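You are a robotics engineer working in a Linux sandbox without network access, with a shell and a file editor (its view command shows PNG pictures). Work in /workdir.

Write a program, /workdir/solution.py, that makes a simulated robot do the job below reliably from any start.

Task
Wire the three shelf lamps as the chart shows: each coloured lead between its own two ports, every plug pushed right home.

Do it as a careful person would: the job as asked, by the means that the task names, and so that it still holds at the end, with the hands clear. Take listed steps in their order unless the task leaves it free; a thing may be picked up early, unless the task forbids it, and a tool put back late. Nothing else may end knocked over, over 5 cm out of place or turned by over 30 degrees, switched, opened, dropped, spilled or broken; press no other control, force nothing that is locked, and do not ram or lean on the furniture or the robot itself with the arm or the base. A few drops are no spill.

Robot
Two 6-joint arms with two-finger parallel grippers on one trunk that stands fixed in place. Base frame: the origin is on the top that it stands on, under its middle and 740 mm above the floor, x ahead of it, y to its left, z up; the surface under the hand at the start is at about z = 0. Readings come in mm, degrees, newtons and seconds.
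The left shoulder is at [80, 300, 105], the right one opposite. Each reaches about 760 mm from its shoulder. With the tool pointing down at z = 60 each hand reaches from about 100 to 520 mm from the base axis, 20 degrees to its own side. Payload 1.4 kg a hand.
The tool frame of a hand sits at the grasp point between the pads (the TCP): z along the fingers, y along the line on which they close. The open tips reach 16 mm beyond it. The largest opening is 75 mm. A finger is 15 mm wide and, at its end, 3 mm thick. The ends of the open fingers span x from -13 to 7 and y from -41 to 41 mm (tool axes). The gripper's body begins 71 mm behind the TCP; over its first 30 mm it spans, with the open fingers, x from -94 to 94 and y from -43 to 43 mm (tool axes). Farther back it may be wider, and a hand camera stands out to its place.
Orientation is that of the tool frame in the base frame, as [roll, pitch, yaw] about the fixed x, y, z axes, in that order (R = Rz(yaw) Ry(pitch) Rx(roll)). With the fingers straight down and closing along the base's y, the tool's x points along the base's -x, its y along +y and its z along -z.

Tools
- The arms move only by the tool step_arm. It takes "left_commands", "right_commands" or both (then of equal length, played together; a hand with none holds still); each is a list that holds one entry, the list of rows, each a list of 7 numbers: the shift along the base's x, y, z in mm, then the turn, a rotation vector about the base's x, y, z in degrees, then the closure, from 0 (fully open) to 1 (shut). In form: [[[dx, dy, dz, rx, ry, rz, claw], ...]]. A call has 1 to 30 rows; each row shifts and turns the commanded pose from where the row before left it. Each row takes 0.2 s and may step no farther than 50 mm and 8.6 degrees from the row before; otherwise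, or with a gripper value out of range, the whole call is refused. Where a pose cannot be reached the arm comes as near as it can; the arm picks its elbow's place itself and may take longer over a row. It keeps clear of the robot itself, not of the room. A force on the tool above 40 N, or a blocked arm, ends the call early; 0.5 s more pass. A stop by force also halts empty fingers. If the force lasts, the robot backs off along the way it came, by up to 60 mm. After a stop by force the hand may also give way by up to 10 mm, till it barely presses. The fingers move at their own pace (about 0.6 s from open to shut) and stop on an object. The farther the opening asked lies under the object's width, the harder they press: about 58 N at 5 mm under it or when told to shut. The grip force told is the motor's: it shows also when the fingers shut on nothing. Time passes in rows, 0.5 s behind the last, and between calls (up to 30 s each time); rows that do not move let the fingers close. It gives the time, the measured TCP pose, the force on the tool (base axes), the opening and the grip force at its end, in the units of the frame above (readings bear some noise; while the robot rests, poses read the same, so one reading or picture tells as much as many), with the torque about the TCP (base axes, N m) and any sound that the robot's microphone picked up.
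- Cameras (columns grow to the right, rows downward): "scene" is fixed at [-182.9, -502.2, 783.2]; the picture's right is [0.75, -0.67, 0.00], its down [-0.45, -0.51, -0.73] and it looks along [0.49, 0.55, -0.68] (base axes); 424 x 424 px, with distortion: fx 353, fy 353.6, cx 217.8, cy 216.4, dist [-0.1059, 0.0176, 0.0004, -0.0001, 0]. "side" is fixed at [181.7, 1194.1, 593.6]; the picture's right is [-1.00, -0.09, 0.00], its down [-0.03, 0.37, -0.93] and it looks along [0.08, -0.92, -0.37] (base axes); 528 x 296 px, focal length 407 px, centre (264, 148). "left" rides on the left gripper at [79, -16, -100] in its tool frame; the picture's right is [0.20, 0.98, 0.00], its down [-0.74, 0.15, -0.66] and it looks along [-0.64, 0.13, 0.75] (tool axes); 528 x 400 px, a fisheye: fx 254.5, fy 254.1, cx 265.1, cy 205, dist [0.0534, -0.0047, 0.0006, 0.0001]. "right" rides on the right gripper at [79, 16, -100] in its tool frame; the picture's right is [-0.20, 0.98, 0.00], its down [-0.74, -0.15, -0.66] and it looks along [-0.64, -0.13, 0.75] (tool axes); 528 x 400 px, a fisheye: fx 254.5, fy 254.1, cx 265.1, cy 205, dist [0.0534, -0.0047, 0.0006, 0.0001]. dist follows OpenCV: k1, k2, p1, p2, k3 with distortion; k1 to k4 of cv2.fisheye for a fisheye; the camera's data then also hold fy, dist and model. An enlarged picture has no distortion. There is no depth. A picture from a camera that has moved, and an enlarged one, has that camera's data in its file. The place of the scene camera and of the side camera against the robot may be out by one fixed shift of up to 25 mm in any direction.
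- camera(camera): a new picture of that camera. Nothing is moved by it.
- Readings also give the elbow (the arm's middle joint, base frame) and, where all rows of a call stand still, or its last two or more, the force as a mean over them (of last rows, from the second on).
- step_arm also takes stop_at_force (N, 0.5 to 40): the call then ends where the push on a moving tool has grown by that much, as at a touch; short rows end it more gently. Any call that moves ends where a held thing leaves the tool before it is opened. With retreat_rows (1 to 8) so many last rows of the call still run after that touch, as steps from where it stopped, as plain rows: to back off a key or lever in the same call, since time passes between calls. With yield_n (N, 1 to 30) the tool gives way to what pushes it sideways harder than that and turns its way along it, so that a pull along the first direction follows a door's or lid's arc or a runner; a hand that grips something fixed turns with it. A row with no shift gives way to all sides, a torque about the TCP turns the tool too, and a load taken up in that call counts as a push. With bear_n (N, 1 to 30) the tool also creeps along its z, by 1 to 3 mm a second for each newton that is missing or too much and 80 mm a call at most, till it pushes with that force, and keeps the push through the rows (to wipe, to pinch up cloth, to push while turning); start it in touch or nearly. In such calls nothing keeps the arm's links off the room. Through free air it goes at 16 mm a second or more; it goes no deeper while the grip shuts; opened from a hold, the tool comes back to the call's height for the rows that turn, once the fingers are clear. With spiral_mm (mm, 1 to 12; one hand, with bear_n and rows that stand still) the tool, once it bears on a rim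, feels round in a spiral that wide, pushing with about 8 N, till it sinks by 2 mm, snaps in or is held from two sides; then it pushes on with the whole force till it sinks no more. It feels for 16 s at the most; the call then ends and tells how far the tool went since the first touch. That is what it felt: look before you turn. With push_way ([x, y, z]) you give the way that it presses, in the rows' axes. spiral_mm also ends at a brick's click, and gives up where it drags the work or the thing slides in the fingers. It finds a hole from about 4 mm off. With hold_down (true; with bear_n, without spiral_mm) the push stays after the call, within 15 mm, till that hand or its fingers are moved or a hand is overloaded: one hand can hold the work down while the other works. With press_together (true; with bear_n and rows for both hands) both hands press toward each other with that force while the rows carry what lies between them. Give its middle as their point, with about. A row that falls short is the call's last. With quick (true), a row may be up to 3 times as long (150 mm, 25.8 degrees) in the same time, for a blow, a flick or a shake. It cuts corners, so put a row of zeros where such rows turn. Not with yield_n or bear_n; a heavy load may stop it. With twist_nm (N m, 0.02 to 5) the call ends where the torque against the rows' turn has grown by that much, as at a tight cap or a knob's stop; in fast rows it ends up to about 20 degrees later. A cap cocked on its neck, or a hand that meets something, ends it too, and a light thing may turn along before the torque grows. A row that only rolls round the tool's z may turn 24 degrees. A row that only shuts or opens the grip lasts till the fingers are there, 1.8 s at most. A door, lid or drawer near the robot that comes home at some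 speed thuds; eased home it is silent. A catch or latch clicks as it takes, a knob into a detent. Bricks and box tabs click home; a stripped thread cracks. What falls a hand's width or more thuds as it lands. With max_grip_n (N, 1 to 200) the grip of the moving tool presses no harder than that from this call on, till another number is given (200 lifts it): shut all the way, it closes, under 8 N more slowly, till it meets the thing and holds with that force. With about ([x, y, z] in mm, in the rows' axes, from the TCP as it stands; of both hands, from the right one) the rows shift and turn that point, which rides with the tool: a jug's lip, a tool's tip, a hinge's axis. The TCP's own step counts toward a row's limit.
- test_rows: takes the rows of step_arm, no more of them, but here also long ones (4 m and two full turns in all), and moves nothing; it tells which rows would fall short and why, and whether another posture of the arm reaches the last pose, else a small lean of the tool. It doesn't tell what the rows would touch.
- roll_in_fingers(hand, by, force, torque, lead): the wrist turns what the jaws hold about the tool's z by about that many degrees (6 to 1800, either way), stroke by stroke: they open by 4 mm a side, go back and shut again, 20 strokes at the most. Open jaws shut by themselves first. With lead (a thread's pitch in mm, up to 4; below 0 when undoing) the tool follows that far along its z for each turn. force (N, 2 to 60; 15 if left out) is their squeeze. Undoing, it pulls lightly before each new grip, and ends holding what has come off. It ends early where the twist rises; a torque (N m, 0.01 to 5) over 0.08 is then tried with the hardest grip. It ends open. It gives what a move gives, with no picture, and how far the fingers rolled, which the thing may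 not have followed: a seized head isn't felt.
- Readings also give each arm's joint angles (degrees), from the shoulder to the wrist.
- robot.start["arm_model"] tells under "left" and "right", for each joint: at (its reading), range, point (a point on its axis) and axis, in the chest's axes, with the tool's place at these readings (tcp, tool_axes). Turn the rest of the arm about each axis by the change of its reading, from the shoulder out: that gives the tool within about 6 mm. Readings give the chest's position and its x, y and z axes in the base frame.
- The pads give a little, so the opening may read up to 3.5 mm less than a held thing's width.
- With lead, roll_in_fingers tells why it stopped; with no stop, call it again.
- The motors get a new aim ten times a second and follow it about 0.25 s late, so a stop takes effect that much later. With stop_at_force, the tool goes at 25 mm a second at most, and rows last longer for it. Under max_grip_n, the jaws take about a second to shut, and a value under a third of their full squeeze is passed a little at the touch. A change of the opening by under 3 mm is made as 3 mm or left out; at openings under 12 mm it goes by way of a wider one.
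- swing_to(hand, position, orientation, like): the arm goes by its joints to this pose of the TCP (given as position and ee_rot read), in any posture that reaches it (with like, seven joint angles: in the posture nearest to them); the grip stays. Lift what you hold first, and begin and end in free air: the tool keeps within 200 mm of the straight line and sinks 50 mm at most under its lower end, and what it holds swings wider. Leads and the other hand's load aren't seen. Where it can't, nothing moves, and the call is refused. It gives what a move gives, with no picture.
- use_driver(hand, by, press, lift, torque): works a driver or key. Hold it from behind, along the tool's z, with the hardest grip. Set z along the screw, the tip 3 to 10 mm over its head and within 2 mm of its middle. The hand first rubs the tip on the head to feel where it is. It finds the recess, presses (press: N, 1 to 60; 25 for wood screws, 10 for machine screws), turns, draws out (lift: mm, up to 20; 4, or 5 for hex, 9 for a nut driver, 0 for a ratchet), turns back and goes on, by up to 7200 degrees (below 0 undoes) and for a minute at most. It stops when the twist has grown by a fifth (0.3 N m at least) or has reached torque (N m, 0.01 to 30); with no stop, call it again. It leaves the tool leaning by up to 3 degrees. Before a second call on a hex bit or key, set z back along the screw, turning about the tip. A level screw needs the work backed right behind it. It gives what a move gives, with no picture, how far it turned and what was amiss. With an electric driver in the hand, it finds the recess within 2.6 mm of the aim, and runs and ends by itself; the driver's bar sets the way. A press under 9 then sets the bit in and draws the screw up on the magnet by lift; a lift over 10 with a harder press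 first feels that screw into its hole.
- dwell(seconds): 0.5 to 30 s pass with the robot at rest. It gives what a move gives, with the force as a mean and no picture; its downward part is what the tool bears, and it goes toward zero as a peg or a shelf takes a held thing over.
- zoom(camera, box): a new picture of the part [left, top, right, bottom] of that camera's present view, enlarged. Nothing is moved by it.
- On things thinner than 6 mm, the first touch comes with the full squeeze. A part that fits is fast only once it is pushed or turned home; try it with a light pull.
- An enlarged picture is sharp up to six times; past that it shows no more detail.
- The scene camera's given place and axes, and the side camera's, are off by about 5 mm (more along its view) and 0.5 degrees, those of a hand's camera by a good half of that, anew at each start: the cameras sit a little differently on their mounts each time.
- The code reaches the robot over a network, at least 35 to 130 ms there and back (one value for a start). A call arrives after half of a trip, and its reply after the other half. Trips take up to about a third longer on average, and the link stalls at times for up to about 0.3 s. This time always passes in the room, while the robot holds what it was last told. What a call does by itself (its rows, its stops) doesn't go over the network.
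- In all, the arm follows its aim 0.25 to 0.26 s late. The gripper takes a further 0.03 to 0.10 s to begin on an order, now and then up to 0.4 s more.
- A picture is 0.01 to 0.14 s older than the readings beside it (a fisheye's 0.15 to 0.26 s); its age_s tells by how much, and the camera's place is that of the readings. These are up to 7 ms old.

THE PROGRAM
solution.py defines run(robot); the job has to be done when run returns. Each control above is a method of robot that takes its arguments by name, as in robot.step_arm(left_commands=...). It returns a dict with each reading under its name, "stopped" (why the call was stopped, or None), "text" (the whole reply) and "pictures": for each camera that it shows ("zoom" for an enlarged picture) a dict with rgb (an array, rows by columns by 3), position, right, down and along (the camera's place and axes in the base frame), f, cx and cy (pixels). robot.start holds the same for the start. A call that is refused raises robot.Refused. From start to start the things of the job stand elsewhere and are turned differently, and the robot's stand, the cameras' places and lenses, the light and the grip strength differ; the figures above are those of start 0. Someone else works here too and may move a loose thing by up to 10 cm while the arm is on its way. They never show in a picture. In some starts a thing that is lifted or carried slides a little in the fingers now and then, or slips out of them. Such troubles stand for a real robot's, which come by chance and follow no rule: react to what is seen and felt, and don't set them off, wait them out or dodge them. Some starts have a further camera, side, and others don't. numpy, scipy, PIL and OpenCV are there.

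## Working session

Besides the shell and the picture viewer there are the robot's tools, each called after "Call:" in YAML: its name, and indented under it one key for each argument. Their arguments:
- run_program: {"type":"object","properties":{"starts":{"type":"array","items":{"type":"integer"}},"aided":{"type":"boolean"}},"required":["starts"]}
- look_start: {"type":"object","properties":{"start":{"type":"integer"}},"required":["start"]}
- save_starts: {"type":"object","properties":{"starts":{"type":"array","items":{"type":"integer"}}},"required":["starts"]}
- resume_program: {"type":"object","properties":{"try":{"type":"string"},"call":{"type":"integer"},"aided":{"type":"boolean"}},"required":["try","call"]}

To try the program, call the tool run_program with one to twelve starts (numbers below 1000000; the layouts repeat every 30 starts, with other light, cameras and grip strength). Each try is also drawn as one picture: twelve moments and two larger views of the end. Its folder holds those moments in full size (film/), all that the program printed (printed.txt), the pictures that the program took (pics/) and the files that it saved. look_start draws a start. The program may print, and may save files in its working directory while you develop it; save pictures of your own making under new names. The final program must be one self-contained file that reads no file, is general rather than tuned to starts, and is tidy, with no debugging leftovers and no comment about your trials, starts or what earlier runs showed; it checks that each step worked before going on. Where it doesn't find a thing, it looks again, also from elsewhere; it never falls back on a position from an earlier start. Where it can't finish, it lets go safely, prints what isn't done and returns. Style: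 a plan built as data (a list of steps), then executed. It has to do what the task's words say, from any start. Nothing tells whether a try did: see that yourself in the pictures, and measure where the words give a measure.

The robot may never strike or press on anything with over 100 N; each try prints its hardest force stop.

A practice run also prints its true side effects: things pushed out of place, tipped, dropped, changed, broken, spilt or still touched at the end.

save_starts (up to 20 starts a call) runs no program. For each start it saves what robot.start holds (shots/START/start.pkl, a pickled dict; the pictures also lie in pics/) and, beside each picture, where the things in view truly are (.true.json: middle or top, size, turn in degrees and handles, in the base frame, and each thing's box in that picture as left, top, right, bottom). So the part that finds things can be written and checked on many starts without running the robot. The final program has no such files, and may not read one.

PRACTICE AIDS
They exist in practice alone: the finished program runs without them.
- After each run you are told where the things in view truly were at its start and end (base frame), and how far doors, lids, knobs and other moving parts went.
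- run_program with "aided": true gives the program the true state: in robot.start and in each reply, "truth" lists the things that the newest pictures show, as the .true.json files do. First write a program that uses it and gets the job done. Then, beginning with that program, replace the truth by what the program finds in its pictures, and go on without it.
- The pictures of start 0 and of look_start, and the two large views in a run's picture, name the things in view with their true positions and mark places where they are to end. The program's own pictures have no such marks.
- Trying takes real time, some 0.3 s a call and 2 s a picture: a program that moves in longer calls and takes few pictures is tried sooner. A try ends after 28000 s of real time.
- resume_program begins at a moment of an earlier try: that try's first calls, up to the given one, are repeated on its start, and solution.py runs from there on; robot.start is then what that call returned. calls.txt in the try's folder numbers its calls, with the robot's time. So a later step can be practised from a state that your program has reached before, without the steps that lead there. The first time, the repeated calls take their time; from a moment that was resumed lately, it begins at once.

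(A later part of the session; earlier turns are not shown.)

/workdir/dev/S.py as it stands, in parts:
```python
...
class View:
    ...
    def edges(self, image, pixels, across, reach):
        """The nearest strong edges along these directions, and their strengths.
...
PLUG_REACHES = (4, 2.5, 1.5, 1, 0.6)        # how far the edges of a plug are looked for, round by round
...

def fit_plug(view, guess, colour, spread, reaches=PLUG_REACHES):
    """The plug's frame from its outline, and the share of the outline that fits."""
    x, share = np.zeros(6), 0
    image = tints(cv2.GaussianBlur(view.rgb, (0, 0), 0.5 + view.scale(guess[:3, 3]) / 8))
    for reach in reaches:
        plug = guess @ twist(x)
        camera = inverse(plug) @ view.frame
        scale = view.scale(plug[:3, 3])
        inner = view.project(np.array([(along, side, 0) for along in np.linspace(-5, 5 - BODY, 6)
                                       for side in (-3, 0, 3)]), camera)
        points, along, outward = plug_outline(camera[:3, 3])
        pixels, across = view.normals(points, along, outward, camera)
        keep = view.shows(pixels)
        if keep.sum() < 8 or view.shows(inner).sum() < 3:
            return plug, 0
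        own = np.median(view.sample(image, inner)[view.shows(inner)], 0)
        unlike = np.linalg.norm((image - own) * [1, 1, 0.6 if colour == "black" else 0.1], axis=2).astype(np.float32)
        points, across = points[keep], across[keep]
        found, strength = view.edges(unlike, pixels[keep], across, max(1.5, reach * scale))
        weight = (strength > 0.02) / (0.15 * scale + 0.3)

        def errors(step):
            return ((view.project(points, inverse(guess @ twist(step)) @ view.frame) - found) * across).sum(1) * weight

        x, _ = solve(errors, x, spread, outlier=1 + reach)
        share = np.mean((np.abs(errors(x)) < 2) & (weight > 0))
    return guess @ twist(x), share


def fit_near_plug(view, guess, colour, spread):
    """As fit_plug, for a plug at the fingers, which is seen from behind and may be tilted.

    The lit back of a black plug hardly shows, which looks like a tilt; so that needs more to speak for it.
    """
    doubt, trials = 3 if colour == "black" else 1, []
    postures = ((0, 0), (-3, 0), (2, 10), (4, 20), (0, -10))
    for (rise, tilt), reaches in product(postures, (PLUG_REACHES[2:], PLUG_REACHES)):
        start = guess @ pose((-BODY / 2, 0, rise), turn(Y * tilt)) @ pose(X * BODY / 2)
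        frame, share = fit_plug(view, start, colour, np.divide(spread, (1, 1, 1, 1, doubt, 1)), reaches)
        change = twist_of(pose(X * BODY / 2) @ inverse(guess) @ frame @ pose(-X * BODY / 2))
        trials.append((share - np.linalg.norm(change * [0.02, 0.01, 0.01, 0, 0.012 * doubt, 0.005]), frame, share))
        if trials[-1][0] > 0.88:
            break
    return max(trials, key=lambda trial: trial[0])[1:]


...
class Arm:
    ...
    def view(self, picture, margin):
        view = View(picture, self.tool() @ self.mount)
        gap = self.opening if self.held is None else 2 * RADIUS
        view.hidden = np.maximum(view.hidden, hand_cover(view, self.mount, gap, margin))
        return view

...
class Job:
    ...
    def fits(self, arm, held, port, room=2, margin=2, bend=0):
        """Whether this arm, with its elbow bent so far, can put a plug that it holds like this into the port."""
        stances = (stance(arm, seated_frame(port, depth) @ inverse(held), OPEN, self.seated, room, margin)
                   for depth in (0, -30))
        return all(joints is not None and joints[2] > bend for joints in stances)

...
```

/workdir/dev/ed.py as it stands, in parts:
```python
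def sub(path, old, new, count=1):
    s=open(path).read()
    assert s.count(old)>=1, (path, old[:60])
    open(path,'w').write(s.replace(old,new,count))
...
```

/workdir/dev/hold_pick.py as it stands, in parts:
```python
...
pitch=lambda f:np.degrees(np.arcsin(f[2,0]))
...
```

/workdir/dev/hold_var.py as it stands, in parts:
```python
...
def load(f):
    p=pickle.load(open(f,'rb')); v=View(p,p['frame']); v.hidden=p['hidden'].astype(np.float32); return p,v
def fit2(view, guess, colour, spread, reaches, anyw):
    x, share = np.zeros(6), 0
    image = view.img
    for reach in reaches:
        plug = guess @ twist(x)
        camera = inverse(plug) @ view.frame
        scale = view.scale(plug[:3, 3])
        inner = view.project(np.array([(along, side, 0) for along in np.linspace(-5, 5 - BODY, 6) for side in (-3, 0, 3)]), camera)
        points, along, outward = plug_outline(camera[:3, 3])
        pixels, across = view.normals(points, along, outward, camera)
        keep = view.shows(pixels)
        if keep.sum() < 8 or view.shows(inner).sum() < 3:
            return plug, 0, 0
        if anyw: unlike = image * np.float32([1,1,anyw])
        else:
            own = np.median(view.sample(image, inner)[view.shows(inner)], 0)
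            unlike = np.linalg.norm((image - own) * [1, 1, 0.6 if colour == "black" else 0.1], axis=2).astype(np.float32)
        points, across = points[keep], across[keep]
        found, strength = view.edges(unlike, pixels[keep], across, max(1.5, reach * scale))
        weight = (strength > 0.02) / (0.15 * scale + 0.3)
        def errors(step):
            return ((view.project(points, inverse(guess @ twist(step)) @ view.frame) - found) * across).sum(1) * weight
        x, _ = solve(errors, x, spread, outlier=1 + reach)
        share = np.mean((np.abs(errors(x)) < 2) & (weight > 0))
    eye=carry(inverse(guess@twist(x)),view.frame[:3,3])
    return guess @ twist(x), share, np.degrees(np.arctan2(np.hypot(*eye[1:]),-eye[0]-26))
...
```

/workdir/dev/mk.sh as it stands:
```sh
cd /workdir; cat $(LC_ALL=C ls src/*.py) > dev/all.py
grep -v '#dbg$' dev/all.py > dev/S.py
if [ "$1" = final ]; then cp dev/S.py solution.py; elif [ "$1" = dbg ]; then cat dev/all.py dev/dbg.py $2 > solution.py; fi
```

```bash
cd /workdir; cp -r src src_v10; cd dev; cat > ed_both.py <<'EOF'
from ed import *
sub(D, '''def fit_plug(view, guess, colour, spread, reaches=PLUG_REACHES):
    """The plug's frame from its outline, and the share of the outline that fits."""''',
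'''def fit_plug(view, guess, colour, spread, reaches=PLUG_REACHES, any_edge=False):
    """The plug's frame from its outline, and the share of the outline that fits.

    The outline is where its own colour ends or, with any_edge, where there is a change of any kind.
    """''')
sub(D, '''        points, across = points[keep], across[keep]
        found, strength = view.edges(unlike, pixels[keep], across, max(1.5, reach * scale))
''', '''        points, across = points[keep], across[keep]
        found, strength = view.edges(image * np.float32([1, 1, 0.7]) if any_edge else unlike, pixels[keep], across,
                                     max(1.5, reach * scale))
''')
sub(D, '''    """As fit_plug, for a plug at the fingers, which is seen from behind and may be tilted.

''', '''    """As fit_plug, for a plug at the fingers, which is seen from behind, may be tilted and may gleam on top.

''')
sub(D, '''    for (rise, tilt), reaches in product(postures, (PLUG_REACHES[2:], PLUG_REACHES)):''',
'''    for (rise, tilt), reaches, any_edge in product(postures, (PLUG_REACHES[2:], PLUG_REACHES), (False, True)):''')
sub(D, '''np.divide(spread, (1, 1, 1, 1, doubt, 1)), reaches)''', '''np.divide(spread, (1, 1, 1, 1, doubt, 1)), reaches, any_edge)''')
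sub(D, '''        trials.append((share - np.linalg.norm(change * [0.02, 0.01, 0.01, 0, 0.012 * doubt, 0.005]), frame, share))
''', '''        penalty = 0.07 * any_edge + np.linalg.norm(change * [0.02, 0.01, 0.01, 0, 0.012 * doubt, 0.005])
        trials.append((share - penalty, frame, share))
''')
EOF
python ed_both.py; cd ..; sh dev/mk.sh final; diff src_v10/d_plug.py src/d_plug.py; cd dev; python - <<'EOF'
import pickle,numpy as np,time
from S import *
from hold_var import load,pitch
R=pickle.load(open('hold_var.pkl','rb'))
from multiprocessing import Pool
def one(a):
    p,v=load(a['f']); spread=(2, 0.5, 2, 0.01, 3, 1.2) if a['f'][-5]=='h' else (1.5, 3, 1, 0.01, 2.5, 5)
    t=time.process_time(); f,s=fit_near_plug(v,p['guess'],p['colour'],spread); t=time.process_time()-t
    f=f if s>.55 else p['guess']
    return a['odd'],pitch(f)-a['pitch'],pitch(p['guess'])-a['pitch'],t
with Pool(2) as P: M=np.array(P.map(one,R,4))
for odd in (1,0):
    _,e,g,t=M[M[:,0]==odd].T
    print(odd,len(e),(abs(e)>5).sum(),(abs(e)>8).sum(),'spoilt',((abs(g)<5)&(abs(e)>8)).sum(),'mended',((abs(g)>8)&(abs(e)<5)).sum(),np.median(abs(e)),t.mean(),t.max())
EOF
python hold_pick.py | head -9
```

```text
184,185c184,188
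< def fit_plug(view, guess, colour, spread, reaches=PLUG_REACHES):
<     """The plug's frame from its outline, and the share of the outline that fits."""
---
> def fit_plug(view, guess, colour, spread, reaches=PLUG_REACHES, any_edge=False):
>     """The plug's frame from its outline, and the share of the outline that fits.
> 
>     The outline is where its own colour ends or, with any_edge, where there is a change of any kind.
>     """
202c205,206
<         found, strength = view.edges(unlike, pixels[keep], across, max(1.5, reach * scale))
---
>         found, strength = view.edges(image * np.float32([1, 1, 0.7]) if any_edge else unlike, pixels[keep], across,
>                                      max(1.5, reach * scale))
214c218
<     """As fit_plug, for a plug at the fingers, which is seen from behind and may be tilted.
---
>     """As fit_plug, for a plug at the fingers, which is seen from behind, may be tilted and may gleam on top.
220c224
<     for (rise, tilt), reaches in product(postures, (PLUG_REACHES[2:], PLUG_REACHES)):
---
>     for (rise, tilt), reaches, any_edge in product(postures, (PLUG_REACHES[2:], PLUG_REACHES), (False, True)):
222c226
<         frame, share = fit_plug(view, start, colour, np.divide(spread, (1, 1, 1, 1, doubt, 1)), reaches)
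---
>         frame, share = fit_plug(view, start, colour, np.divide(spread, (1, 1, 1, 1, doubt, 1)), reaches, any_edge)
224c228,229
<         trials.append((share - np.linalg.norm(change * [0.02, 0.01, 0.01, 0, 0.012 * doubt, 0.005]), frame, share))
---
>         penalty = 0.07 * any_edge + np.linalg.norm(change * [0.02, 0.01, 0.01, 0, 0.012 * doubt, 0.005])
>         trials.append((share - penalty, frame, share))
1 199 114 94 spoilt 6 mended 24 7.550625394529378 1.3082914547788946 2.0471921559999995
0 250 0 0 spoilt 0 mended 0 0.5148083516612345 0.29416542753600006 2.122835557000002
current                n=199 >5:125 >8:97 spoilt:12 mended:25 sd 7.90 tipz -0.66+-1.79 | n=250 >5:0 >8:0 spoilt:0 mended:0 sd 0.58 tipz -0.26+-0.49
any .3                 n=199 >5:110 >8:85 spoilt:2 mended:25 sd 6.29 tipz -0.38+-1.79 | n=250 >5:3 >8:2 spoilt:2 mended:0 sd 0.52 tipz -0.25+-0.46
any .7                 n=199 >5:109 >8:89 spoilt:1 mended:25 sd 6.08 tipz -0.19+-1.75 | n=250 >5:1 >8:0 spoilt:0 mended:0 sd 0.50 tipz -0.22+-0.44
both 0.3 pen 0         n=199 >5:111 >8:87 spoilt:4 mended:24 sd 7.00 tipz -0.36+-1.64 | n=250 >5:1 >8:0 spoilt:0 mended:0 sd 0.52 tipz -0.26+-0.46
both 0.3 pen 0.05      n=199 >5:110 >8:84 spoilt:4 mended:26 sd 6.21 tipz -0.41+-1.59 | n=250 >5:1 >8:0 spoilt:0 mended:0 sd 0.52 tipz -0.24+-0.48
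both 0.3 pen 0.1       n=199 >5:109 >8:86 spoilt:5 mended:26 sd 5.93 tipz -0.41+-1.51 | n=250 >5:0 >8:0 spoilt:0 mended:0 sd 0.52 tipz -0.24+-0.50
both 0.7 pen 0         n=199 >5:111 >8:91 spoilt:3 mended:24 sd 6.46 tipz -0.21+-1.71 | n=250 >5:1 >8:0 spoilt:0 mended:0 sd 0.50 tipz -0.28+-0.47
both 0.7 pen 0.05      n=199 >5:110 >8:93 spoilt:4 mended:24 sd 6.80 tipz -0.18+-1.46 | n=250 >5:0 >8:0 spoilt:0 mended:0 sd 0.50 tipz -0.28+-0.46
both 0.7 pen 0.1       n=199 >5:111 >8:89 spoilt:4 mended:26 sd 6.46 tipz -0.32+-1.46 | n=250 >5:0 >8:0 spoilt:0 mended:0 sd 0.51 tipz -0.27+-0.47
```

```bash
cd /workdir; sed -n 1,400p src/h_job.py | grep -v '#dbg$'
```

```text
# ---------------------------------------------------------------- ways to take a plug

LEANS = (35, 41, 28, 47, 22)        # forward leans of the tool with which a plug can be put in
OPEN = 28.0
HOME = (0.3, 0.45, 0.6)             # how far a plug may seem to stand out in the mean of 1, 2, 3 pictures
PUSH = (11, 14, 17, 20, 22, 24)     # forces, row by row
ROCKING_PUSH = (8, 15, 20, 22, *[25] * 14)
FIRM_PUSH = (2, 5, 8, 11, 14, 17, 20, 23, 26, 28, 29)
# The pads take a plug `along` behind its front face, with their ends `tips` over the table.
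# With a `side` they come down so far beside it, and rake it there from under the cables.
Pinch = namedtuple("Pinch", "along gap tips side", defaults=[2.5, 0])
# `swivel` is the hand's heading against the plug's; a `direct` grasp can put the plug into its port.
Grasp = namedtuple("Grasp", "arm pinch lean swivel direct", defaults=[0, False])
PINCHES = [Pinch(along, gap) for along in (16, 19, 13, 22, 10, 7) for gap in (OPEN, 20)]
RAKES = [Pinch(along, 18, side=sign * side) for along in (16, 20, 12) for side in range(8, 21, 4) for sign in (1, -1)]


def free_pinches(low, high):
    """The pinches that keep the fingers best off the cables around a plug, and the cost of the first."""
    x, y, costs = AROUND[..., 0], AROUND[..., 1], {}
    for pinch in PINCHES + RAKES:
        fingers = (np.abs(x + pinch.along + 1) < 9) & (np.abs(y - pinch.side) < pinch.gap / 2 + 4)
        effort = abs(pinch.along - 16) / 3 + 1.5 * (pinch.gap < OPEN) + 9 * bool(pinch.side) + abs(pinch.side) / 4
        costs[pinch] = effort + 0.5 * (low & fingers).sum() + 0.25 * (high & fingers).sum()
    least = min(costs.values())
    return [pinch for pinch in sorted(costs, key=costs.get)[:6] if costs[pinch] < least + 6], least


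def widest(pinch):
    return max(pinch.gap, 2 * abs(pinch.side) + 20)


def grasp_pose(frame, grasp):
    """The tool's pose that has the ends of its pads on a plug that lies in this frame."""
    tool = leaning((0, 0, 0), grasp.swivel, grasp.lean)
    corners = carry(tool, FINGER_OUTLINE[1:3])
    lowest = corners[corners[:, 2].argmin()]
    touch = lowest + turn(Z * grasp.swivel) @ X * np.sign(grasp.lean) * 2 if grasp.lean else corners.mean(0)
    return frame @ shifted(tool, [-grasp.pinch.along - touch[0], -touch[1], grasp.pinch.tips - AXIS_Z - lowest[2]])


# ---------------------------------------------------------------- the job

class Job:
    def __init__(self, robot):
        self.robot = robot
        self.arms = [Arm(robot, side) for side in ("left", "right")]
        self.active = None
        self.table = {}             # the table's tint in each camera
        self.wiring = {}            # port: the colour that the chart asks for
        self.seated = set()         # ports that have their plug
        self.checked = set()        # ports whose plug was seen to be home since a lead was last touched
        self.sightings = []         # loose plugs
        self.last_seen = {}         # colour: where a loose plug was before it went out of sight
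        self.carried = None         # the colour in the hand
        self.missed = []            # places where the fingers found no cable
        self.laid = []              # (port, arm, place) of the plugs that were laid aside
        self.failures, self.pressed = Counter(), Counter()

    def ends(self, colour):
        """The two ports of a lead, the left one first."""
        return [port for port in PORTS if self.wiring[port] == colour]

    def open_ends(self, colour):
        return [port for port in self.ends(colour) if port not in self.seated]

    def anchors(self, colour):
        return [port_place(port) for port in self.ends(colour) if port in self.seated]

    def tied(self):
        return {self.wiring[port] for port in self.seated}

    # ---- moving about

    def go(self, arm, goal, gap=None, height=75):
        """Take an arm to a pose. Only one arm is out at a time."""
        if self.active not in (None, arm):
            self.park()
        self.active, arm.bias = arm, np.clip(arm.bias, -0.6, 0.6)
        for _ in range(2):
            with suppress(Short):
                return arm.follow(route(arm, goal, self.seated, height), gap)
            with suppress(Short):
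                arm.follow(way_back(arm, self.seated))
        return arm.follow(route(arm, goal, self.seated, height), gap)

    def park(self):
        arm = self.active
        if arm is not None:
            self.go(arm, arm.own_side((265, 330, 125), 0, 8), height=110)
        self.active = None

    def clear_at(self, arm, tool, gap, shifts, but=()):
        """Whether an arm can stand at a pose with each of these shifts, clear of the seated plugs but these."""
        return all(stance(arm, shifted(tool, by), gap, self.seated.difference(but)) is not None for by in shifts)

    def hover(self, arm, tool, gap):
        """Bring the fingers over a grasp, and take a picture from there."""
        above = shifted(tool, Z * 25)
        self.go(arm, above, gap, 85)
        if np.linalg.norm(arm.tool()[:3, 3] - above[:3, 3]) > 7:
            arm.settle(above, 4)
        self.observe(arm)

    def descend(self, arm, tool):
        if (arm.tool() - tool)[2, 3] > 19:
            arm.move(shifted(tool, Z * 18), 8)
        arm.move(shifted(tool, Z * 3), 6)
        with suppress(Short):
            arm.settle(tool)
        if np.abs(arm.tool()[:3, 3] - tool[:3, 3]).max() > 6:
            raise Trouble("the fingers did not get down to the lead")

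    def let_go(self, arm):
        arm.held = self.carried = None
        arm.grip(OPEN - 4)
        tool = arm.tool()
        arm.move(shifted(tool, [-6 if tool[0, 3] > -60 else 0, 0, 40]), 15)

    def nearest_arms(self, *places):
        def stretch(arm):
            shoulder = carry(arm.base(), arm.chain.points[0])
            return max(distance(place, shoulder) for place in places) - 80 * (arm is self.active)
        return sorted(self.arms, key=stretch)

    def best_in_reach(self, choices, gap):
        """Go to the cheapest of these (cost, arm, pose) that can be reached. Gives the arm, or None."""
        for _, arm, tool in sorted(choices, key=lambda choice: choice[0]):
            if stance(arm, tool, gap, self.seated, 10, 6) is not None:
                self.go(arm, tool, gap, 100)
                return arm
        return None

    # ---- seeing

    def masked(self, view):
        """Leave the seated plugs out of a picture."""
        for port in self.seated:
            ends = port_place(port) - X * np.array([[3], [BODY + 6]])
            if ((ends - view.frame[:3, 3]) @ view.frame[:3, 2] > 20).all():
                a, b = np.clip(view.project(ends), -3000, 3000).astype(int).tolist()
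                cv2.line(view.hidden, a, b, 1, max(1, int(15 * view.scale(ends).max())))
        return view

    def observe(self, arm, spread=(4, 4, 4, 1, 1, 1), reaches=(8, 5, 3, 2)):
        """Take a picture, and put the arm's idea of its own place right by the board in it."""
        view = self.masked(arm.look())
        fix = fit_board(view, view.frame, [port for port in PORTS if port not in self.seated], reaches, spread)
        view.fixed = fix is not None and fix.share > 0.5
        if view.fixed:
            arm.learn(fix, arm.joints)
            view.frame = arm.tool() @ arm.mount
        return view

    def close_up(self, arm, place, width):
        view = arm.zoom(place, width)
        view.maps = colour_maps(view, self.table[arm.side])
        return view

    def scan(self, arm, spot=None, colour=None):
        """Note the loose plugs in a new picture from above. Gives the picture.

        If plugs of this colour are missing from it, they are looked for in an enlarged one of the spot.
        """
        view = self.observe(arm)
        self.table[arm.side] = table_tint(view)
        view.maps = colour_maps(view, self.table[arm.side])
        view.plugs = find_plugs(view, COLOURS)
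        if colour and sum(plug.colour == colour for plug in view.plugs) < len(self.open_ends(colour)):
            close = self.masked(self.close_up(arm, spot, 240))
            view.plugs += [plug for plug in find_plugs(close, [colour])
                           if all(distance(plug.middle, other.middle) > 12 for other in view.plugs)]
        for old in list(self.sightings):
            around = carry(old.frame, [(20, 0, 0), (-55, 0, 0), (-13, 20, 0), (-13, -20, 0)])
            if any(plug.colour == old.colour and distance(plug.middle, old.middle) < 30 for plug in view.plugs):
                self.sightings.remove(old)
            elif view.shows(view.project(around)).all() and view.scale(old.middle) > 0.9:
                self.sightings.remove(old)
                self.last_seen[old.colour] = old.middle
        self.sightings = view.plugs + self.sightings
        return view

    def loose(self, colour):
        """The likeliest sightings of this colour, no more than there can be."""
        plugs = sorted((plug for plug in self.sightings if plug.colour == colour), key=lambda plug: plug.score < 0.75)
        return plugs[:len(self.open_ends(colour))]

    def look_down_on(self, spot, colour=None):
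        """Bring a camera as steeply over a spot as it gets, and scan. Gives None if none gets there."""
        choices = []
        for rank, arm in enumerate(self.nearest_arms(spot)):
            out = spot - carry(arm.base(), arm.chain.points[0])
            for heading, (lean, beyond) in product((0, np.degrees(np.arctan2(out[1], out[0]))), (
                    (-14, 5), (-7, 15), (0, 28), (0, 55), (0, 90), (8, 100), (18, 150))):
                tool = leaning((0, 0, 100), heading, lean)
                place = spot - turn(Z * heading) @ X * beyond - (tool @ arm.mount)[:3, 3]
                tool = shifted(tool, [min(place[0], -35), place[1], 0])
                choices.append((distance((tool @ arm.mount)[:3, 3], spot) + 40 * rank + 0.3 * abs(heading), arm, tool))
        arm = self.best_in_reach(choices, 60)
        return arm and self.scan(arm, spot, colour)

    # ---- first steps

    def find_board(self, arm):
        """Learn where the board stands and how the camera sits on the hand."""
        for place in (None, (350, 260, 130), (350, 130, 130), (330, 380, 150)):
            if place is not None:
                self.go(arm, arm.own_side(place, 0, 10), 75)
            view, joints = arm.look(4), arm.joints
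            fix = search_board(view)
            if fix is not None and fix.share > 0.6:
                arm.stand = shifted(arm.stand, (fix.frame - view.frame)[:3, 3] * [1, 1, 0])
                break
        else:
            raise Trouble(f"the {arm.side} camera does not find the board")
        fits = []
        for place in ((250, 300, 125), (250, 200, 140), (280, 400, 140)):
            self.go(arm, arm.own_side(place, 0, 0), 75)
            picture = self.robot.camera(camera=arm.side)["pictures"][arm.side]
            fits.append(fit_mount(View(picture), camera_mount(arm.side)))
            if fits[-1][1] > 0.7:
                break
        arm.mount = max(fits, key=lambda fit: fit[1])[0]
        arm.learn(fix, joints)

    def survey(self, arm):
        """Learn the arm's own errors from views of the board, and look for the plugs on its side."""
        fixed = 0
        for place, heading, lean in (((320, 240, 90), -20, 30), ((330, 110, 70), 25, 35),
                                     ((330, 200, 100), 0, 20), ((320, 300, 80), 0, 35)):
            if fixed < 2:
                self.go(arm, arm.own_side(place, heading, lean), 60)
                fixed += self.observe(arm, (8, 8, 8, 2, 2, 2), (14, 10, 6, 4, 3, 2)).fixed
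        if fixed < 2:
            raise Trouble(f"the {arm.side} camera has lost the board")
        for place in ((270, 60, 125), (270, 310, 125)):
            self.go(arm, arm.own_side(place, 0, 3))
            self.scan(arm)

    def read_chart(self):
        readings = Counter()
        for place, heading, lean in (((360, 125, 190), -20, 80), ((370, 60, 180), -20, 85), ((380, 180, 190), -35, 85)):
            for arm in sorted(self.arms, key=lambda arm: arm is not self.active):
                self.go(arm, arm.own_side(place, heading, lean), 75)
                view = arm.zoom(CHART_FOOT + 150 * CHART_UP, 620)
                readings += chart_readings(view)
                for colours, count in readings.most_common(1):
                    if count >= 15 and count > 0.8 * readings.total():
                        self.wiring = dict(zip(PORTS, colours))
                        return
        raise Trouble("the chart could not be read")

    # ---- in which order

    def clash(self, first, later):
        """What speaks against wiring the first of these leads while the later one still lies loose.

        Its plugs should not lie among the other's cables, and its hoop should not come to lie on the
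        other's plugs, nor round them, least of all if the two leads belong far apart.
        """
        ours, theirs = ([PORTS[port] for port in self.ends(colour)] for colour in (first, later))
        apart = ramp(max(ours[1] - theirs[0], theirs[1] - ours[0]), 30, 120)
        depths = np.array([hoop_depth(self.ends(first), plug.middle) for plug in self.loose(later)])
        stiff = np.array([bell(plug.middle[0], 70) for plug in self.loose(later)])
        cost = (bell(depths, 25) * (1.5 + 3 * stiff)).sum() + (0, 1 + 6 * apart, 0.3 + 3 * apart)[(depths > 0).sum()]
        for plug, other in product(self.loose(first), self.loose(later)):
            back, side, _ = carry(inverse(other.frame), plug.middle)
            cost += 1.5 * (-230 < back < 0) * bell(side, 18)
        setbacks = [sum(self.failures[port] for port in self.ends(colour)) for colour in (first, later)]
        return cost + 1.5 * max(0, setbacks[0] - setbacks[1]) + 3 * (later in self.tied())

    def open_ports(self):
        """The ports that still want a plug, lead by lead. The plug that is ahead on a lead's way goes first."""
        wanted = [port for port in PORTS if port not in self.seated]
        colours = list(dict.fromkeys(self.wiring[port] for port in wanted))
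        clashes = {pair: self.clash(*pair) for pair in permutations(colours, 2)}
        best = min(permutations(colours), key=lambda order: sum(clashes[pair] for pair in combinations(order, 2)))
        ports = []
        for colour in best:
            ends = self.open_ends(colour)
            leftward = sum(PORTS[port] - plug.middle[1] for port, plug in product(ends, self.loose(colour))) > 0
            ports += ends if leftward else ends[::-1]
        return ports

    # ---- taking a plug

    def inspect(self, plug):
        """Look at a plug from close above. Gives it as it lies now and the cables around it, or None."""
        view = self.look_down_on(plug.middle, plug.colour)
        if view is None:
            return None
        near = [other for other in view.plugs
                if other.colour == plug.colour and distance(other.middle, plug.middle) < 30]
        plug = min(near, key=lambda other: distance(other.middle, plug.middle), default=plug)
        self.sightings = [other for other in self.sightings if other is not plug]
        close = self.close_up(self.active, carry(plug.frame, -X * 22), 140)
        frame, score = refind_plug(close, plug.frame, plug.colour)
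        cables = cables_around(close, frame, plug.colour, self.tied())
        if score < 0.55:
            self.last_seen[plug.colour] = plug.middle
            return None
        self.sightings.insert(0, Plug(plug.colour, frame, score))
        return self.sightings[0], cables

    def locate(self, port):
        """A loose plug for this port, freshly seen from close above, and the cables around it.

        The left plug is kept for the left port, so that the lead gets no loop.
        """
        colour, missed, found = self.wiring[port], [], None
        side = (1 if port == self.ends(colour)[0] else -1) * (1 if self.failures[port] % 4 < 3 else -1)
        grid = [np.array([x, y, 0.]) for x in (-120, -240) for y in range(-450, 451, 150)]
        for _ in range(len(grid) + 6):
            known = [plug for plug in self.loose(colour) if sum(distance(plug.middle, old) < 15 for old in missed) < 2]
            plug = max(known, key=lambda plug: side * plug.middle[1], default=None)
            if found and (plug is None or side * (plug.middle - found[0].middle)[1] < 20):
                return found
            if plug is not None:
                found = self.inspect(plug)
                missed.append(plug.middle)
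            elif grid:
                grid.sort(key=lambda spot: distance(spot, self.last_seen.get(colour, port_place(port))))
                self.look_down_on(grid.pop(0), colour)
        raise Hidden(f"no loose {colour} plug was found")

    def fits(self, arm, held, port, room=2, margin=2, bend=0):
        """Whether this arm, with its elbow bent so far, can put a plug that it holds like this into the port."""
        stances = (stance(arm, seated_frame(port, depth) @ inverse(held), OPEN, self.seated, room, margin)
                   for depth in (0, -30))
        return all(joints is not None and joints[2] > bend for joints in stances)

    def grasps(self, frame, pinches, port):
        """The ways to take a plug that lies like this, those that lead straight to the port first."""
        arms = self.nearest_arms(frame[:3, 3], port_place(port))
        bends = (90, 75, 45)[:2 + (self.failures[port] > 2)]
        direct = [(Grasp(arm, pinch, lean, 0, True), bend) for pinch in pinches[:4] for bend in bends
                  for leans in (LEANS[:3], LEANS[3:]) for arm in arms for lean in leans]
        others = [(Grasp(arm, pinch, lean, swivel), 0) for swivel in (0, 180, 25, -25, 205, 155) for pinch in pinches
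                  for arm in arms for lean in (20, 0, 35, -20, -35) if swivel % 180 == 0 or pinch.gap == OPEN]
        uses = Counter(arm for other, arm, _ in self.laid if other == port)
        others.sort(key=lambda other: uses[other[0].arm] // 2)
        for grasp, bend in direct + others:
            there = frame @ pose(Y * grasp.pinch.side)
            tool = grasp_pose(there, grasp)
            if self.clear_at(grasp.arm, tool, widest(grasp.pinch), (0 * Z, 70 * Z)) and (
                    not grasp.direct or self.fits(grasp.arm, inverse(tool) @ there, port, 4, 8, bend)):
                yield grasp

    def pinch_plug(self, grasp, frame, colour, anyway=True):
        """Bring the open fingers down round a plug, shut them, and note how it sits there."""
        arm, tool = grasp.arm, grasp_pose(frame, grasp)
        for _ in range(2):
            self.descend(arm, tool)
            view = self.close_up(arm, middle_of(frame), 55)
            closer, share = fit_near_plug(view, frame, colour, (1.5, 3, 1, 0.01, 2.5, 5))
            frame = closer if share > 0.5 else frame
            tool = grasp_pose(frame, grasp)
            slid = (arm.tool() - tool)[:3, 3] @ frame[:3, 0]
            tilted = turn_of(tool[:3, :3].T @ arm.tool()[:3, :3])[1]
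            if abs(slid) < 3.5 and abs(tilted) < 7 or share < 0.7 or not self.clear_at(
                    arm, tool, grasp.pinch.gap, [0 * Z], self.seated):
                break
        if not anyway and cable_between(view, arm.tool(), arm.opening, colour):
            raise Trouble(f"another cable runs between the fingers and the {colour} plug")
        held = inverse(arm.tool()) @ frame
        along, across = unit(held[:3, 0] * [1, 0, 1]), np.sign(held[1, 1]) * Y
        arm.held = pose(held[:3, 3] * [1, 0, 1], np.column_stack([along, across, np.cross(along, across)]))
        arm.grip(0)
        if not 9 < arm.opening < 12.8:
            raise Trouble(f"the fingers did not shut on the {colour} plug alone")

    def rake(self, grasp, frame):
        """Open the fingers over a plug's back to push the cables off it, and draw it between them to this frame."""
        arm, pinch = grasp.arm, grasp.pinch
        for tips, gap in ((15.5, widest(pinch)), (7.5, 14)):
            self.descend(arm, grasp_pose(frame, grasp._replace(pinch=pinch._replace(tips=tips))))
            arm.grip(gap)
        arm.grip(pinch.gap)

    def take(self, plug, grasp, anyway):
```

```bash
cd /workdir; sed -n 401,800p src/h_job.py | grep -v '#dbg$'; grep -v '#dbg$' src/i_plan.py
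```

```text
        arm, frame, beside = grasp.arm, plug.frame, pose(Y * grasp.pinch.side)
        self.hover(arm, grasp_pose(frame @ beside, grasp), 0 if grasp.pinch.side else grasp.pinch.gap)
        view = self.close_up(arm, middle_of(frame), 70)
        seen, score = refind_plug(view, frame, plug.colour)
        if score < (0.15 if grasp.pinch.side else 0.35):
            raise Trouble(f"the {plug.colour} plug is no longer there")
        frame = (blend(frame, seen, 0.7) if score > 0.6 else frame) @ beside
        if grasp.pinch.side:
            self.rake(grasp, frame)
        self.pinch_plug(grasp, frame, plug.colour, anyway)
        self.carried = plug.colour
        self.sightings = [old for old in self.sightings
                          if old.colour != plug.colour or distance(old.middle, plug.middle) > 25]

    def lift_clear(self, arm, aside, anyway):
        """Lift the held plug, first drawing it aside from under the cables that lie over it."""
        down, back = arm.tool(), -(arm.tool() @ arm.held)[:3, 0] * [1, 1, 0]
        for last, shift in enumerate((aside, aside + 25 * back)):
            if shift.any():
                with suppress(Short):
                    arm.move(shifted(down, shift + Z * 3), 8)
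            low = shifted(down, (arm.tool() - down)[:3, 3] * [1, 1, 0] + Z * 3)
            arm.move(shifted(low, Z * 32), 12)
            view = self.masked(self.measure_hold(arm))
            if not cable_on_top(view, arm.tool() @ arm.held, self.carried, self.tied()) or anyway and last:
                return
            with suppress(Short):
                arm.move(low, 10)
        raise Trouble(f"another cable lies over the {self.carried} plug")

    def measure_hold(self, arm):
        """Put right how the plug sits in the fingers, where it may have slid. Gives the picture."""
        if arm.opening < 8:
            raise Trouble(f"the {self.carried} plug slipped out")
        guess = arm.tool() @ arm.held
        view = self.close_up(arm, middle_of(guess), 55)
        for slide in (0, -6, 6):
            frame, share = fit_near_plug(view, guess @ pose(X * slide), self.carried, (2, 0.5, 2, 0.01, 3, 1.2))
            view.fitted = share > (0.7 if slide else 0.55)
            if view.fitted:
                arm.held = inverse(arm.tool()) @ frame
                break
        return view

    # ---- putting it down

    def resting_places(self, grasp, port):
        """Free spots that the hand can lay its plug on, the best first: the plug's frame and the tool's pose."""
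        arm, colour, goal = grasp.arm, self.carried, port_place(port)
        here = (arm.tool() @ arm.held)[:3, 3]
        hoops = [self.ends(other) for other in self.tied() - {colour}]

        def cost(frame):
            middle = middle_of(frame)
            crowd = sum(bell(distance(middle, plug.middle), 35) for plug in self.sightings)
            crowd += sum(bell(distance(middle, place), 50) for other, _, place in self.laid if other == port)
            crowd += sum(bell(hoop_depth(ends, middle), 25) for ends in hoops)
            return 0.4 * distance(middle, goal) + 0.2 * distance(middle, here) + abs(heading_of(frame)) + 150 * crowd

        frames = [lying((x, y), heading) for x in (-100, -130, -165, -200) for y in np.arange(-300, 301, 30) + goal[1]
                  for heading in range(-150, 181, 30)
                  if all(distance(np.array([x, y]), end) < 290 for end in self.anchors(colour))]
        for frame in sorted(frames, key=cost)[:500]:
            tool = shifted(grasp_pose(frame, grasp), Z * 2)
            joints = arm.joints_for(tool)
            if joints is not None and not arm.chain.cramped(joints) and all(
                    stance(arm, shifted(tool, Z * up), OPEN, self.seated, 6) is not None for up in (0, 70)):
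                yield frame, tool

    def lay_aside(self, grasp, port):
        """Lay the held plug where it can be taken straight to its port, even if its cable swings it round."""
        arm, colour, here = grasp.arm, self.carried, grasp.arm.tool() @ grasp.arm.held
        choices = []
        for frame, tool in self.resting_places(grasp._replace(swivel=180 * round(grasp.swivel / 180)), port):
            trail = (frame - here)[:3, 3] + 100 * here[:3, 0]
            swing = np.clip(wrapped(np.degrees(np.arctan2(trail[1], trail[0])) - heading_of(frame)), -50, 50)
            postures = (frame @ pose(axes=turn(Z * angle)) for angle in (0, swing))
            direct = [any(way.direct for way in islice(self.grasps(there, PINCHES[:1], port), 1)) for there in postures]
            choices.append((sum(direct), frame, tool))
            if all(direct) or len(choices) > 60:
                break
        if not choices:
            raise Trouble(f"there is no place for the {colour} plug")
        _, frame, tool = max(choices, key=lambda choice: choice[0])
        self.laid.append((port, arm, middle_of(frame)))
        self.go(arm, shifted(tool, Z * 20), height=85)
        arm.move(shifted(tool, Z * 2), 5)
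        self.let_go(arm)
        self.sightings.insert(0, Plug(colour, frame, 1))

    def drag(self, colour, spot, tail=None):
        """Pull a plug that can't be taken out into the open by its own cable. Gives whether there was a way."""
        for behind in (50, 110, 0):
            view = self.look_down_on(spot - behind * X)
            for frame, shift in pulls(view, colour, spot, tail, self.tied())[:80] if view else ():
                place = frame[:3, 3]
                if any(distance(place, old) < 20 for old in self.missed[-4:]) or any(
                        tugs_at(end, place, shift, spot) for end in self.anchors(colour)):
                    continue
                for arm, lean, swivel in product(self.nearest_arms(place), (0, 20), (0, 180)):
                    tool = grasp_pose(frame, Grasp(arm, Pinch(0, 20, 0.5), lean, swivel))
                    if self.clear_at(arm, tool, OPEN, (0 * Z, 70 * Z, shift, shift + 70 * Z)):
                        self.pull_cable(arm, tool, shift)
                        self.last_seen[colour] = spot + shift
                        return True
        return False

    def pull_cable(self, arm, tool, shift):
        self.hover(arm, tool, 20)
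        self.descend(arm, tool)
        arm.grip(0)
        if arm.opening < 0.5:
            self.missed.append(tool[:3, 3])
            raise Trouble("the fingers missed the cable")
        with suppress(Stopped):
            arm.move(shifted(tool, shift + Z * 4), 5, stop_at_force=20)
        self.let_go(arm)

    # ---- putting it in

    def line_up(self, arm, port, offset):
        """Run the plug's tip up to the hole until it gets there in line. Gives the joints and their lead."""
        goal = seated_frame(port, -BARREL - 3) @ pose(offset) @ inverse(arm.held)
        end, start = (arm.joints_for(shifted(goal, -back * X), arm.joints) for back in (0, 12))
        if end is None or start is None:
            raise Trouble(f"the {arm.side} arm can't reach {port}")
        way = np.where(end >= start, 1.0, -1.0)
        start = end - way * np.maximum(np.abs(end - start), 0.7)
        lead = 0.8 * way * FRICTION
        for run_up in range(6):
            arm.play([start + lead - 1.6 * way * FRICTION] * 3 + list(np.linspace(start, end, 7) + lead))
            miss = carry(arm.tool() @ arm.held, X * BARREL) - port_place(port) - offset
            if np.hypot(*miss[1:]) < 0.8 + 0.15 * run_up and abs(miss[0] + 3) < 2.5:
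                break
            lead += (0.75 if run_up == 0 else 0.5) * np.clip(end - arm.joints, -2, 2)
        if np.hypot(*miss[1:]) > 2.8:
            raise Trouble(f"something holds the hand back from {port}")
        return end, lead

    def press(self, arm, home, lead, forces, rock=0):
        """Press the held plug in with these forces, rocking it by so many degrees, and ease off.

        Gives whether it snapped.
        """
        slopes, text = arm.chain.slopes(home, carry(arm.held, X * BARREL / 2))[1], ""
        tilts = [turn(X * 45 * k) @ Y * rock * (1 < k < len(forces) - 1) for k in range(len(forces))]
        try:
            text += arm.play([home + lead + arm.strain(home, X * force)
                              + np.linalg.solve(slopes, np.r_[0, 0, 0, tilt @ arm.base()[:3, :3]])
                              for force, tilt in zip(forces, tilts)])
            arm.play([home + arm.strain(home, X * force) for force in (18, 12, 6, 2, 0)])
        except Stopped as stop:
            text += stop.text
        return "snap" in text

    def push_in(self, arm, port, offset):
        """One try at the hole. Gives whether the plug snapped home."""
        end, lead = self.line_up(arm, port, offset)
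        home = arm.joints_for(seated_frame(port, -2) @ pose(offset) @ inverse(arm.held), end)
        if home is None:
            raise Trouble(f"the {arm.side} arm can't reach {port}")
        snapped = "snap" in arm.play(list(np.linspace(end, home, 8)[1:] + lead) + [
            home + lead / 2 + arm.strain(home, X * force) for force in np.linspace(1, 8, 6)])
        miss = (arm.tool() @ arm.held)[:3, 3] - port_place(port)
        if not snapped and np.abs(miss[1:]).max() > 5:
            return False
        snapped |= self.press(arm, home, lead / 2, PUSH)
        return snapped or (arm.tool() @ arm.held)[0, 3] > -6.5 and self.press(arm, home, lead / 2, ROCKING_PUSH, 5)

    def insert(self, arm, port):
        """Carry the held plug to its port, close along the board where the hoops are low, and put it in.

        Gives False if it has come to sit in the fingers so that it has to be taken anew.
        """
        tool = arm.tool()
        ahead = shifted(tool, [max(0, -80 - tool[0, 3]), 0, 90 - tool[2, 3]])
        if any(hoop_depth(self.ends(other), tool[:3, 3]) > -30 for other in self.tied() - {self.carried}):
            if stance(arm, ahead, OPEN, self.seated, 10) is not None:
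                self.go(arm, ahead, height=90)
        front = seated_frame(port, -BARREL - 14)
        self.go(arm, front @ inverse(arm.held), height=90)
        for tries, offset in enumerate((0 * Z, 0 * Z, 2 * Z)):
            arm.bias = np.zeros(6)
            arm.move(front @ inverse(arm.held), 6)
            self.observe(arm)
            unsure = not self.measure_hold(arm).fitted
            if unsure and tries > 1 or not self.fits(arm, arm.held, port, 1):
                return False
            if self.push_in(arm, port, offset):
                self.seated.add(port)
                self.let_go(arm)
                return True
        raise Trouble(f"the {self.carried} plug did not go into {port}")

    def connect(self, port):
        """Put a plug of the chart's colour into this port. After a failure, it is first pulled into the open."""
        colour, setbacks, dragged = self.wiring[port], self.failures[port] % 3, False
        self.checked.clear()
        for _ in range(5):
            try:
                plug, cables = self.locate(port)
            except Hidden:
                if self.drag(colour, self.last_seen.get(colour, port_place(port) - 60 * X)):
                    continue
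                break
            pinches, cost = free_pinches(*cables)
            grasp = next(self.grasps(plug.frame, pinches, port), None)
            buried = cost > 30 or pinches[0].side != 0 and plug.frame[0, 3] > -60
            wanted, setbacks = setbacks + (cost > 10) + (buried and not dragged) > 1, 0
            if (grasp is None or wanted) and self.drag(colour, plug.middle, plug.frame):
                dragged = True
                continue
            if grasp is None:
                break
            arm, tool = grasp.arm, grasp_pose(plug.frame @ pose(Y * grasp.pinch.side), grasp)
            aside = next((shift for shift in ways_out(plug.frame, cables, grasp.pinch.side)
                          if self.clear_at(arm, tool, grasp.pinch.gap, (shift, shift + 70 * Z))), 0 * Z)
            self.take(plug, grasp, anyway=self.failures[port] > 3)
            self.lift_clear(arm, aside, anyway=self.failures[port] > 1)
            if grasp.direct and self.fits(arm, arm.held, port) and self.insert(arm, port):
                return
            self.lay_aside(grasp, port)
        for other in self.seated.intersection(self.ends(colour)) if self.failures[port] % 3 == 2 else ():
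            self.unplug(other)
        raise Trouble(f"no {colour} plug could be taken")

    # ---- checking

    def overlook(self, port, used, aslant):
        """Bring a camera high over a port, in line with the face of its box and away from the places used."""
        def serves(camera):
            across, down, along = carry(inverse(camera), [port_place(port), port_place(port) - 40 * X]).T
            ahead, aside, up = camera[:3, 3] - port_place(port)
            in_sight = (-0.7 * along < down) & (down < -0.22 * along) & (np.abs(across) < 0.5 * along)
            return in_sight.all() and abs(ahead) < 8 and 0.45 * aslant <= abs(aside) / up < 1.2

        arm, choices = self.active, []
        if arm and not used and arm.tool()[2, 3] > 100 and serves(arm.tool() @ arm.mount):
            return arm
        leans, backs = ((0, 20, 35), (90, 120, 150, 180)) if aslant else ((-35, -20, 0, 20), (0, 60, 120, 180))
        for arm, height, swing, sign, lean, back in product(self.arms, (300, 260, 220, 185), (90, 105, 120, 150, 60),
                                                            (1, -1), leans, backs):
            tool = leaning((0, 0, 0), sign * swing, lean)
            tool = shifted(tool, [0, PORTS[port] - sign * back, height] - (tool @ arm.mount)[:3, 3])
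            if serves(tool @ arm.mount):
                stale = any(np.linalg.norm((tool @ arm.mount)[:3, 3] - place) < 50 for place in used)
                choices.append((swing - height + back / 3 - 50 * (arm is self.active) + 500 * stale, arm, tool))
        arm = self.best_in_reach(choices, 20)
        if arm is None:
            raise Hidden(f"no camera gets over {port}")
        self.observe(arm)
        return arm

    def sights(self, port, count, aslant=False):
        """The plug at a port, as it is found in pictures from so many places."""
        used = []
        for _ in range(count):
            arm = self.overlook(port, used, aslant)
            view = self.close_up(arm, port_place(port) - 15 * X, 75)
            used.append(view.frame[:3, 3])
            plug = find_in_port(view, port, self.wiring[port])
            if plug is not None:
                yield plug

    def hangs(self, port):
        """Whether a plug droops from its port, which shows only from aslant."""
        try:
            return all(abs(carry(plug.frame, -X * BODY)[1] - PORTS[port]) > 3.7 for plug in self.sights(port, 2, True))
        except Hidden:
            return False

    def check(self, port):
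        """See that the plug is in this port and right home. Press it if it stands out, take it out if it droops."""
        colour, plugs, home = self.wiring[port], [], False
        for limit, plug in zip(HOME, self.sights(port, len(HOME))):
            plugs.append(plug)
            out = -np.mean([seen.frame[0, 3] for seen in plugs])
            if home := out < limit + 0.4 * self.pressed[port]:
                break
        if not plugs:
            self.seated.discard(port)
            self.last_seen[colour] = port_place(port) - 80 * X
            raise Trouble(f"the {colour} plug has come out of {port}")
        doubtful = not home or plugs[-1].score < 0.8 or any(arm.heard_pop for arm in self.arms)
        if doubtful and self.hangs(port):
            self.unplug(port)
            raise Trouble(f"the {colour} plug hung loose in {port}")
        if home:
            self.checked.add(port)
        else:
            self.pressed[port] += 1
            self.press_again(port, out)

    def pinch_in_port(self, port, out, pinch):
        """Take hold of the plug that stands so far out of this port. Gives the grasp."""
        frame = seated_frame(port, -out)
        for arm, lean in product(self.nearest_arms(frame[:3, 3]), LEANS):
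            grasp = Grasp(arm, pinch, lean)
            tool = grasp_pose(frame, grasp)
            if self.clear_at(arm, tool, pinch.gap, (X * out, Z * 45), [port]):
                self.checked.clear()
                self.hover(arm, shifted(tool, -X * 12), pinch.gap)
                arm.move(shifted(tool, [-10, 0, 8]), 6)
                self.pinch_plug(grasp, frame, self.wiring[port])
                return grasp
        raise Trouble(f"no hand gets to the plug in {port}")

    def press_again(self, port, out):
        arm = self.pinch_in_port(port, out, Pinch(17, 24)).arm
        home = arm.joints_for(shifted(arm.tool(), X * max(0, out - 2)), arm.joints)
        self.press(arm, arm.joints if home is None else home, 0, FIRM_PUSH)
        self.let_go(arm)

    def unplug(self, port):
        """Draw a plug out of its port, with the fingers low enough for one that droops, and lay it down."""
        grasp = self.pinch_in_port(port, 0, Pinch(19, 26, -8))
        arm, before, home = grasp.arm, grasp.arm.tool(), grasp.arm.joints
        arm.move(shifted(before, -X * 40), 2.5)
        if (before - arm.tool())[0, 3] < 22:
            self.press(arm, home, 0, FIRM_PUSH)
            self.failures[port] += 3
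            raise Trouble(f"the plug is stuck in {port}")
        self.seated.discard(port)
        self.carried = self.wiring[port]
        self.lay_aside(grasp._replace(pinch=PINCHES[0]), port)

    # ---- after trouble

    def recover(self):
        """Lay down what is carried, and lift the hand clear."""
        arm = self.active
        if arm is None:
            return
        try:
            if self.carried is not None:
                plug = arm.tool() @ arm.held
                self.last_seen[self.carried] = middle_of(plug)
                if arm.opening > 3 and plug[2, 3] > AXIS_Z + 8:
                    back = X * min(0, -90 - plug[0, 3])
                    arm.move(shifted(arm.tool(), back), 10)
                    self.last_seen[self.carried] += back
                    arm.move(shifted(arm.tool(), Z * max(AXIS_Z + 5 - plug[2, 3], 22 - arm.tool()[2, 3])), 8)
        except Trouble as trouble:
            print(trouble)
        try:
            if arm.tool()[2, 3] < 70 or arm.gap < 10:
                self.let_go(arm)
        except Trouble as trouble:
            print(trouble)


# ---------------------------------------------------------------- the plan

TRIES, TIME_LIMIT = 8, 4000
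Step = namedtuple("Step", "name subject action arguments")


def preparation(job):
    steps = []
    for arm in job.arms:
        steps += [Step(f"find the board with the {arm.side} hand", arm.side, job.find_board, [arm]),
                  Step(f"look over the {arm.side} side", arm.side, job.survey, [arm])]
    return steps + [Step("read the chart", "chart", job.read_chart, [])]


def wiring_plan(job):
    """The steps that are left: plugs to put in, then a look at every plug that has not had one since."""
    ports = [port for port in job.open_ports() if job.failures[port] < TRIES]
    steps = [Step(f"put the {job.wiring[port]} plug into {port}", port, job.connect, [port]) for port in ports]
    order = list(PORTS)[::1 if job.active is job.arms[0] else -1]
    return steps or [Step(f"check {port}", port, job.check, [port]) for port in order
                     if port in job.seated - job.checked and job.failures[port] < TRIES and job.pressed[port] < 4]


def execute(job, steps):
    """Carry out steps until one fails. Gives whether all of them worked."""
    for step in steps:
        try:
            step.action(*step.arguments)
        except Exception as trouble:
            print(f"Could not {step.name}: {trouble}.")
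            job.failures[step.subject] += 1
            job.recover()
            return False
    return True


def run(robot):
    job = Job(robot)
    if all(any(execute(job, [step]) for _ in range(3)) for step in preparation(job)):
        while (steps := wiring_plan(job)) and max(arm.time for arm in job.arms) < TIME_LIMIT:
            execute(job, steps)
    any(execute(job, [Step("take the hands away", "hands", job.park, [])]) for _ in range(3))
    left = [port for port in PORTS if port not in job.checked]
    print("Not done: " + ", ".join(left) + "." if left else "All ten plugs are in their ports and right home.")
```

```bash
cd /workdir; sh dev/mk.sh final; cp -r src src_v11; cd dev; python undef.py S.py | head; awk 'length>120' S.py; grep -n 'note(\|keep(\|#dbg\|open(\|truth\|pickle' ../solution.py; cmp S.py ../solution.py; wc -l ../solution.py; md5sum ../solution.py; python -c "
import random
random.seed(20261226)
print([random.randrange(1000,1000000) for _ in range(40)])
print([s%30 for s in (309310, 246461, 41157, 41614, 941228, 33239, 874853, 559094)])"
```

```text
unused local hue colour_maps
unused local vivid colour_maps
unused local values likeness
unused local seen likeness
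unused local other clearance
unused local arms grasps
unused local bends grasps
unused local slopes press
unused top {'run', '_'}
long lines 0 lines 1917
1917 ../solution.py
9695aac26096cbe889acaf4863deb9cf  ../solution.py
[168850, 683169, 740718, 893491, 816745, 846104, 116115, 452259, 315222, 840185, 547124, 679833, 426442, 82424, 214012, 103792, 397739, 925259, 902521, 928677, 632297, 956079, 970735, 820505, 47729, 630316, 485850, 863661, 431128, 948143, 877835, 739769, 464541, 10793, 916213, 440468, 974529, 671943, 597430, 110410]
[10, 11, 27, 4, 8, 29, 23, 14]
```

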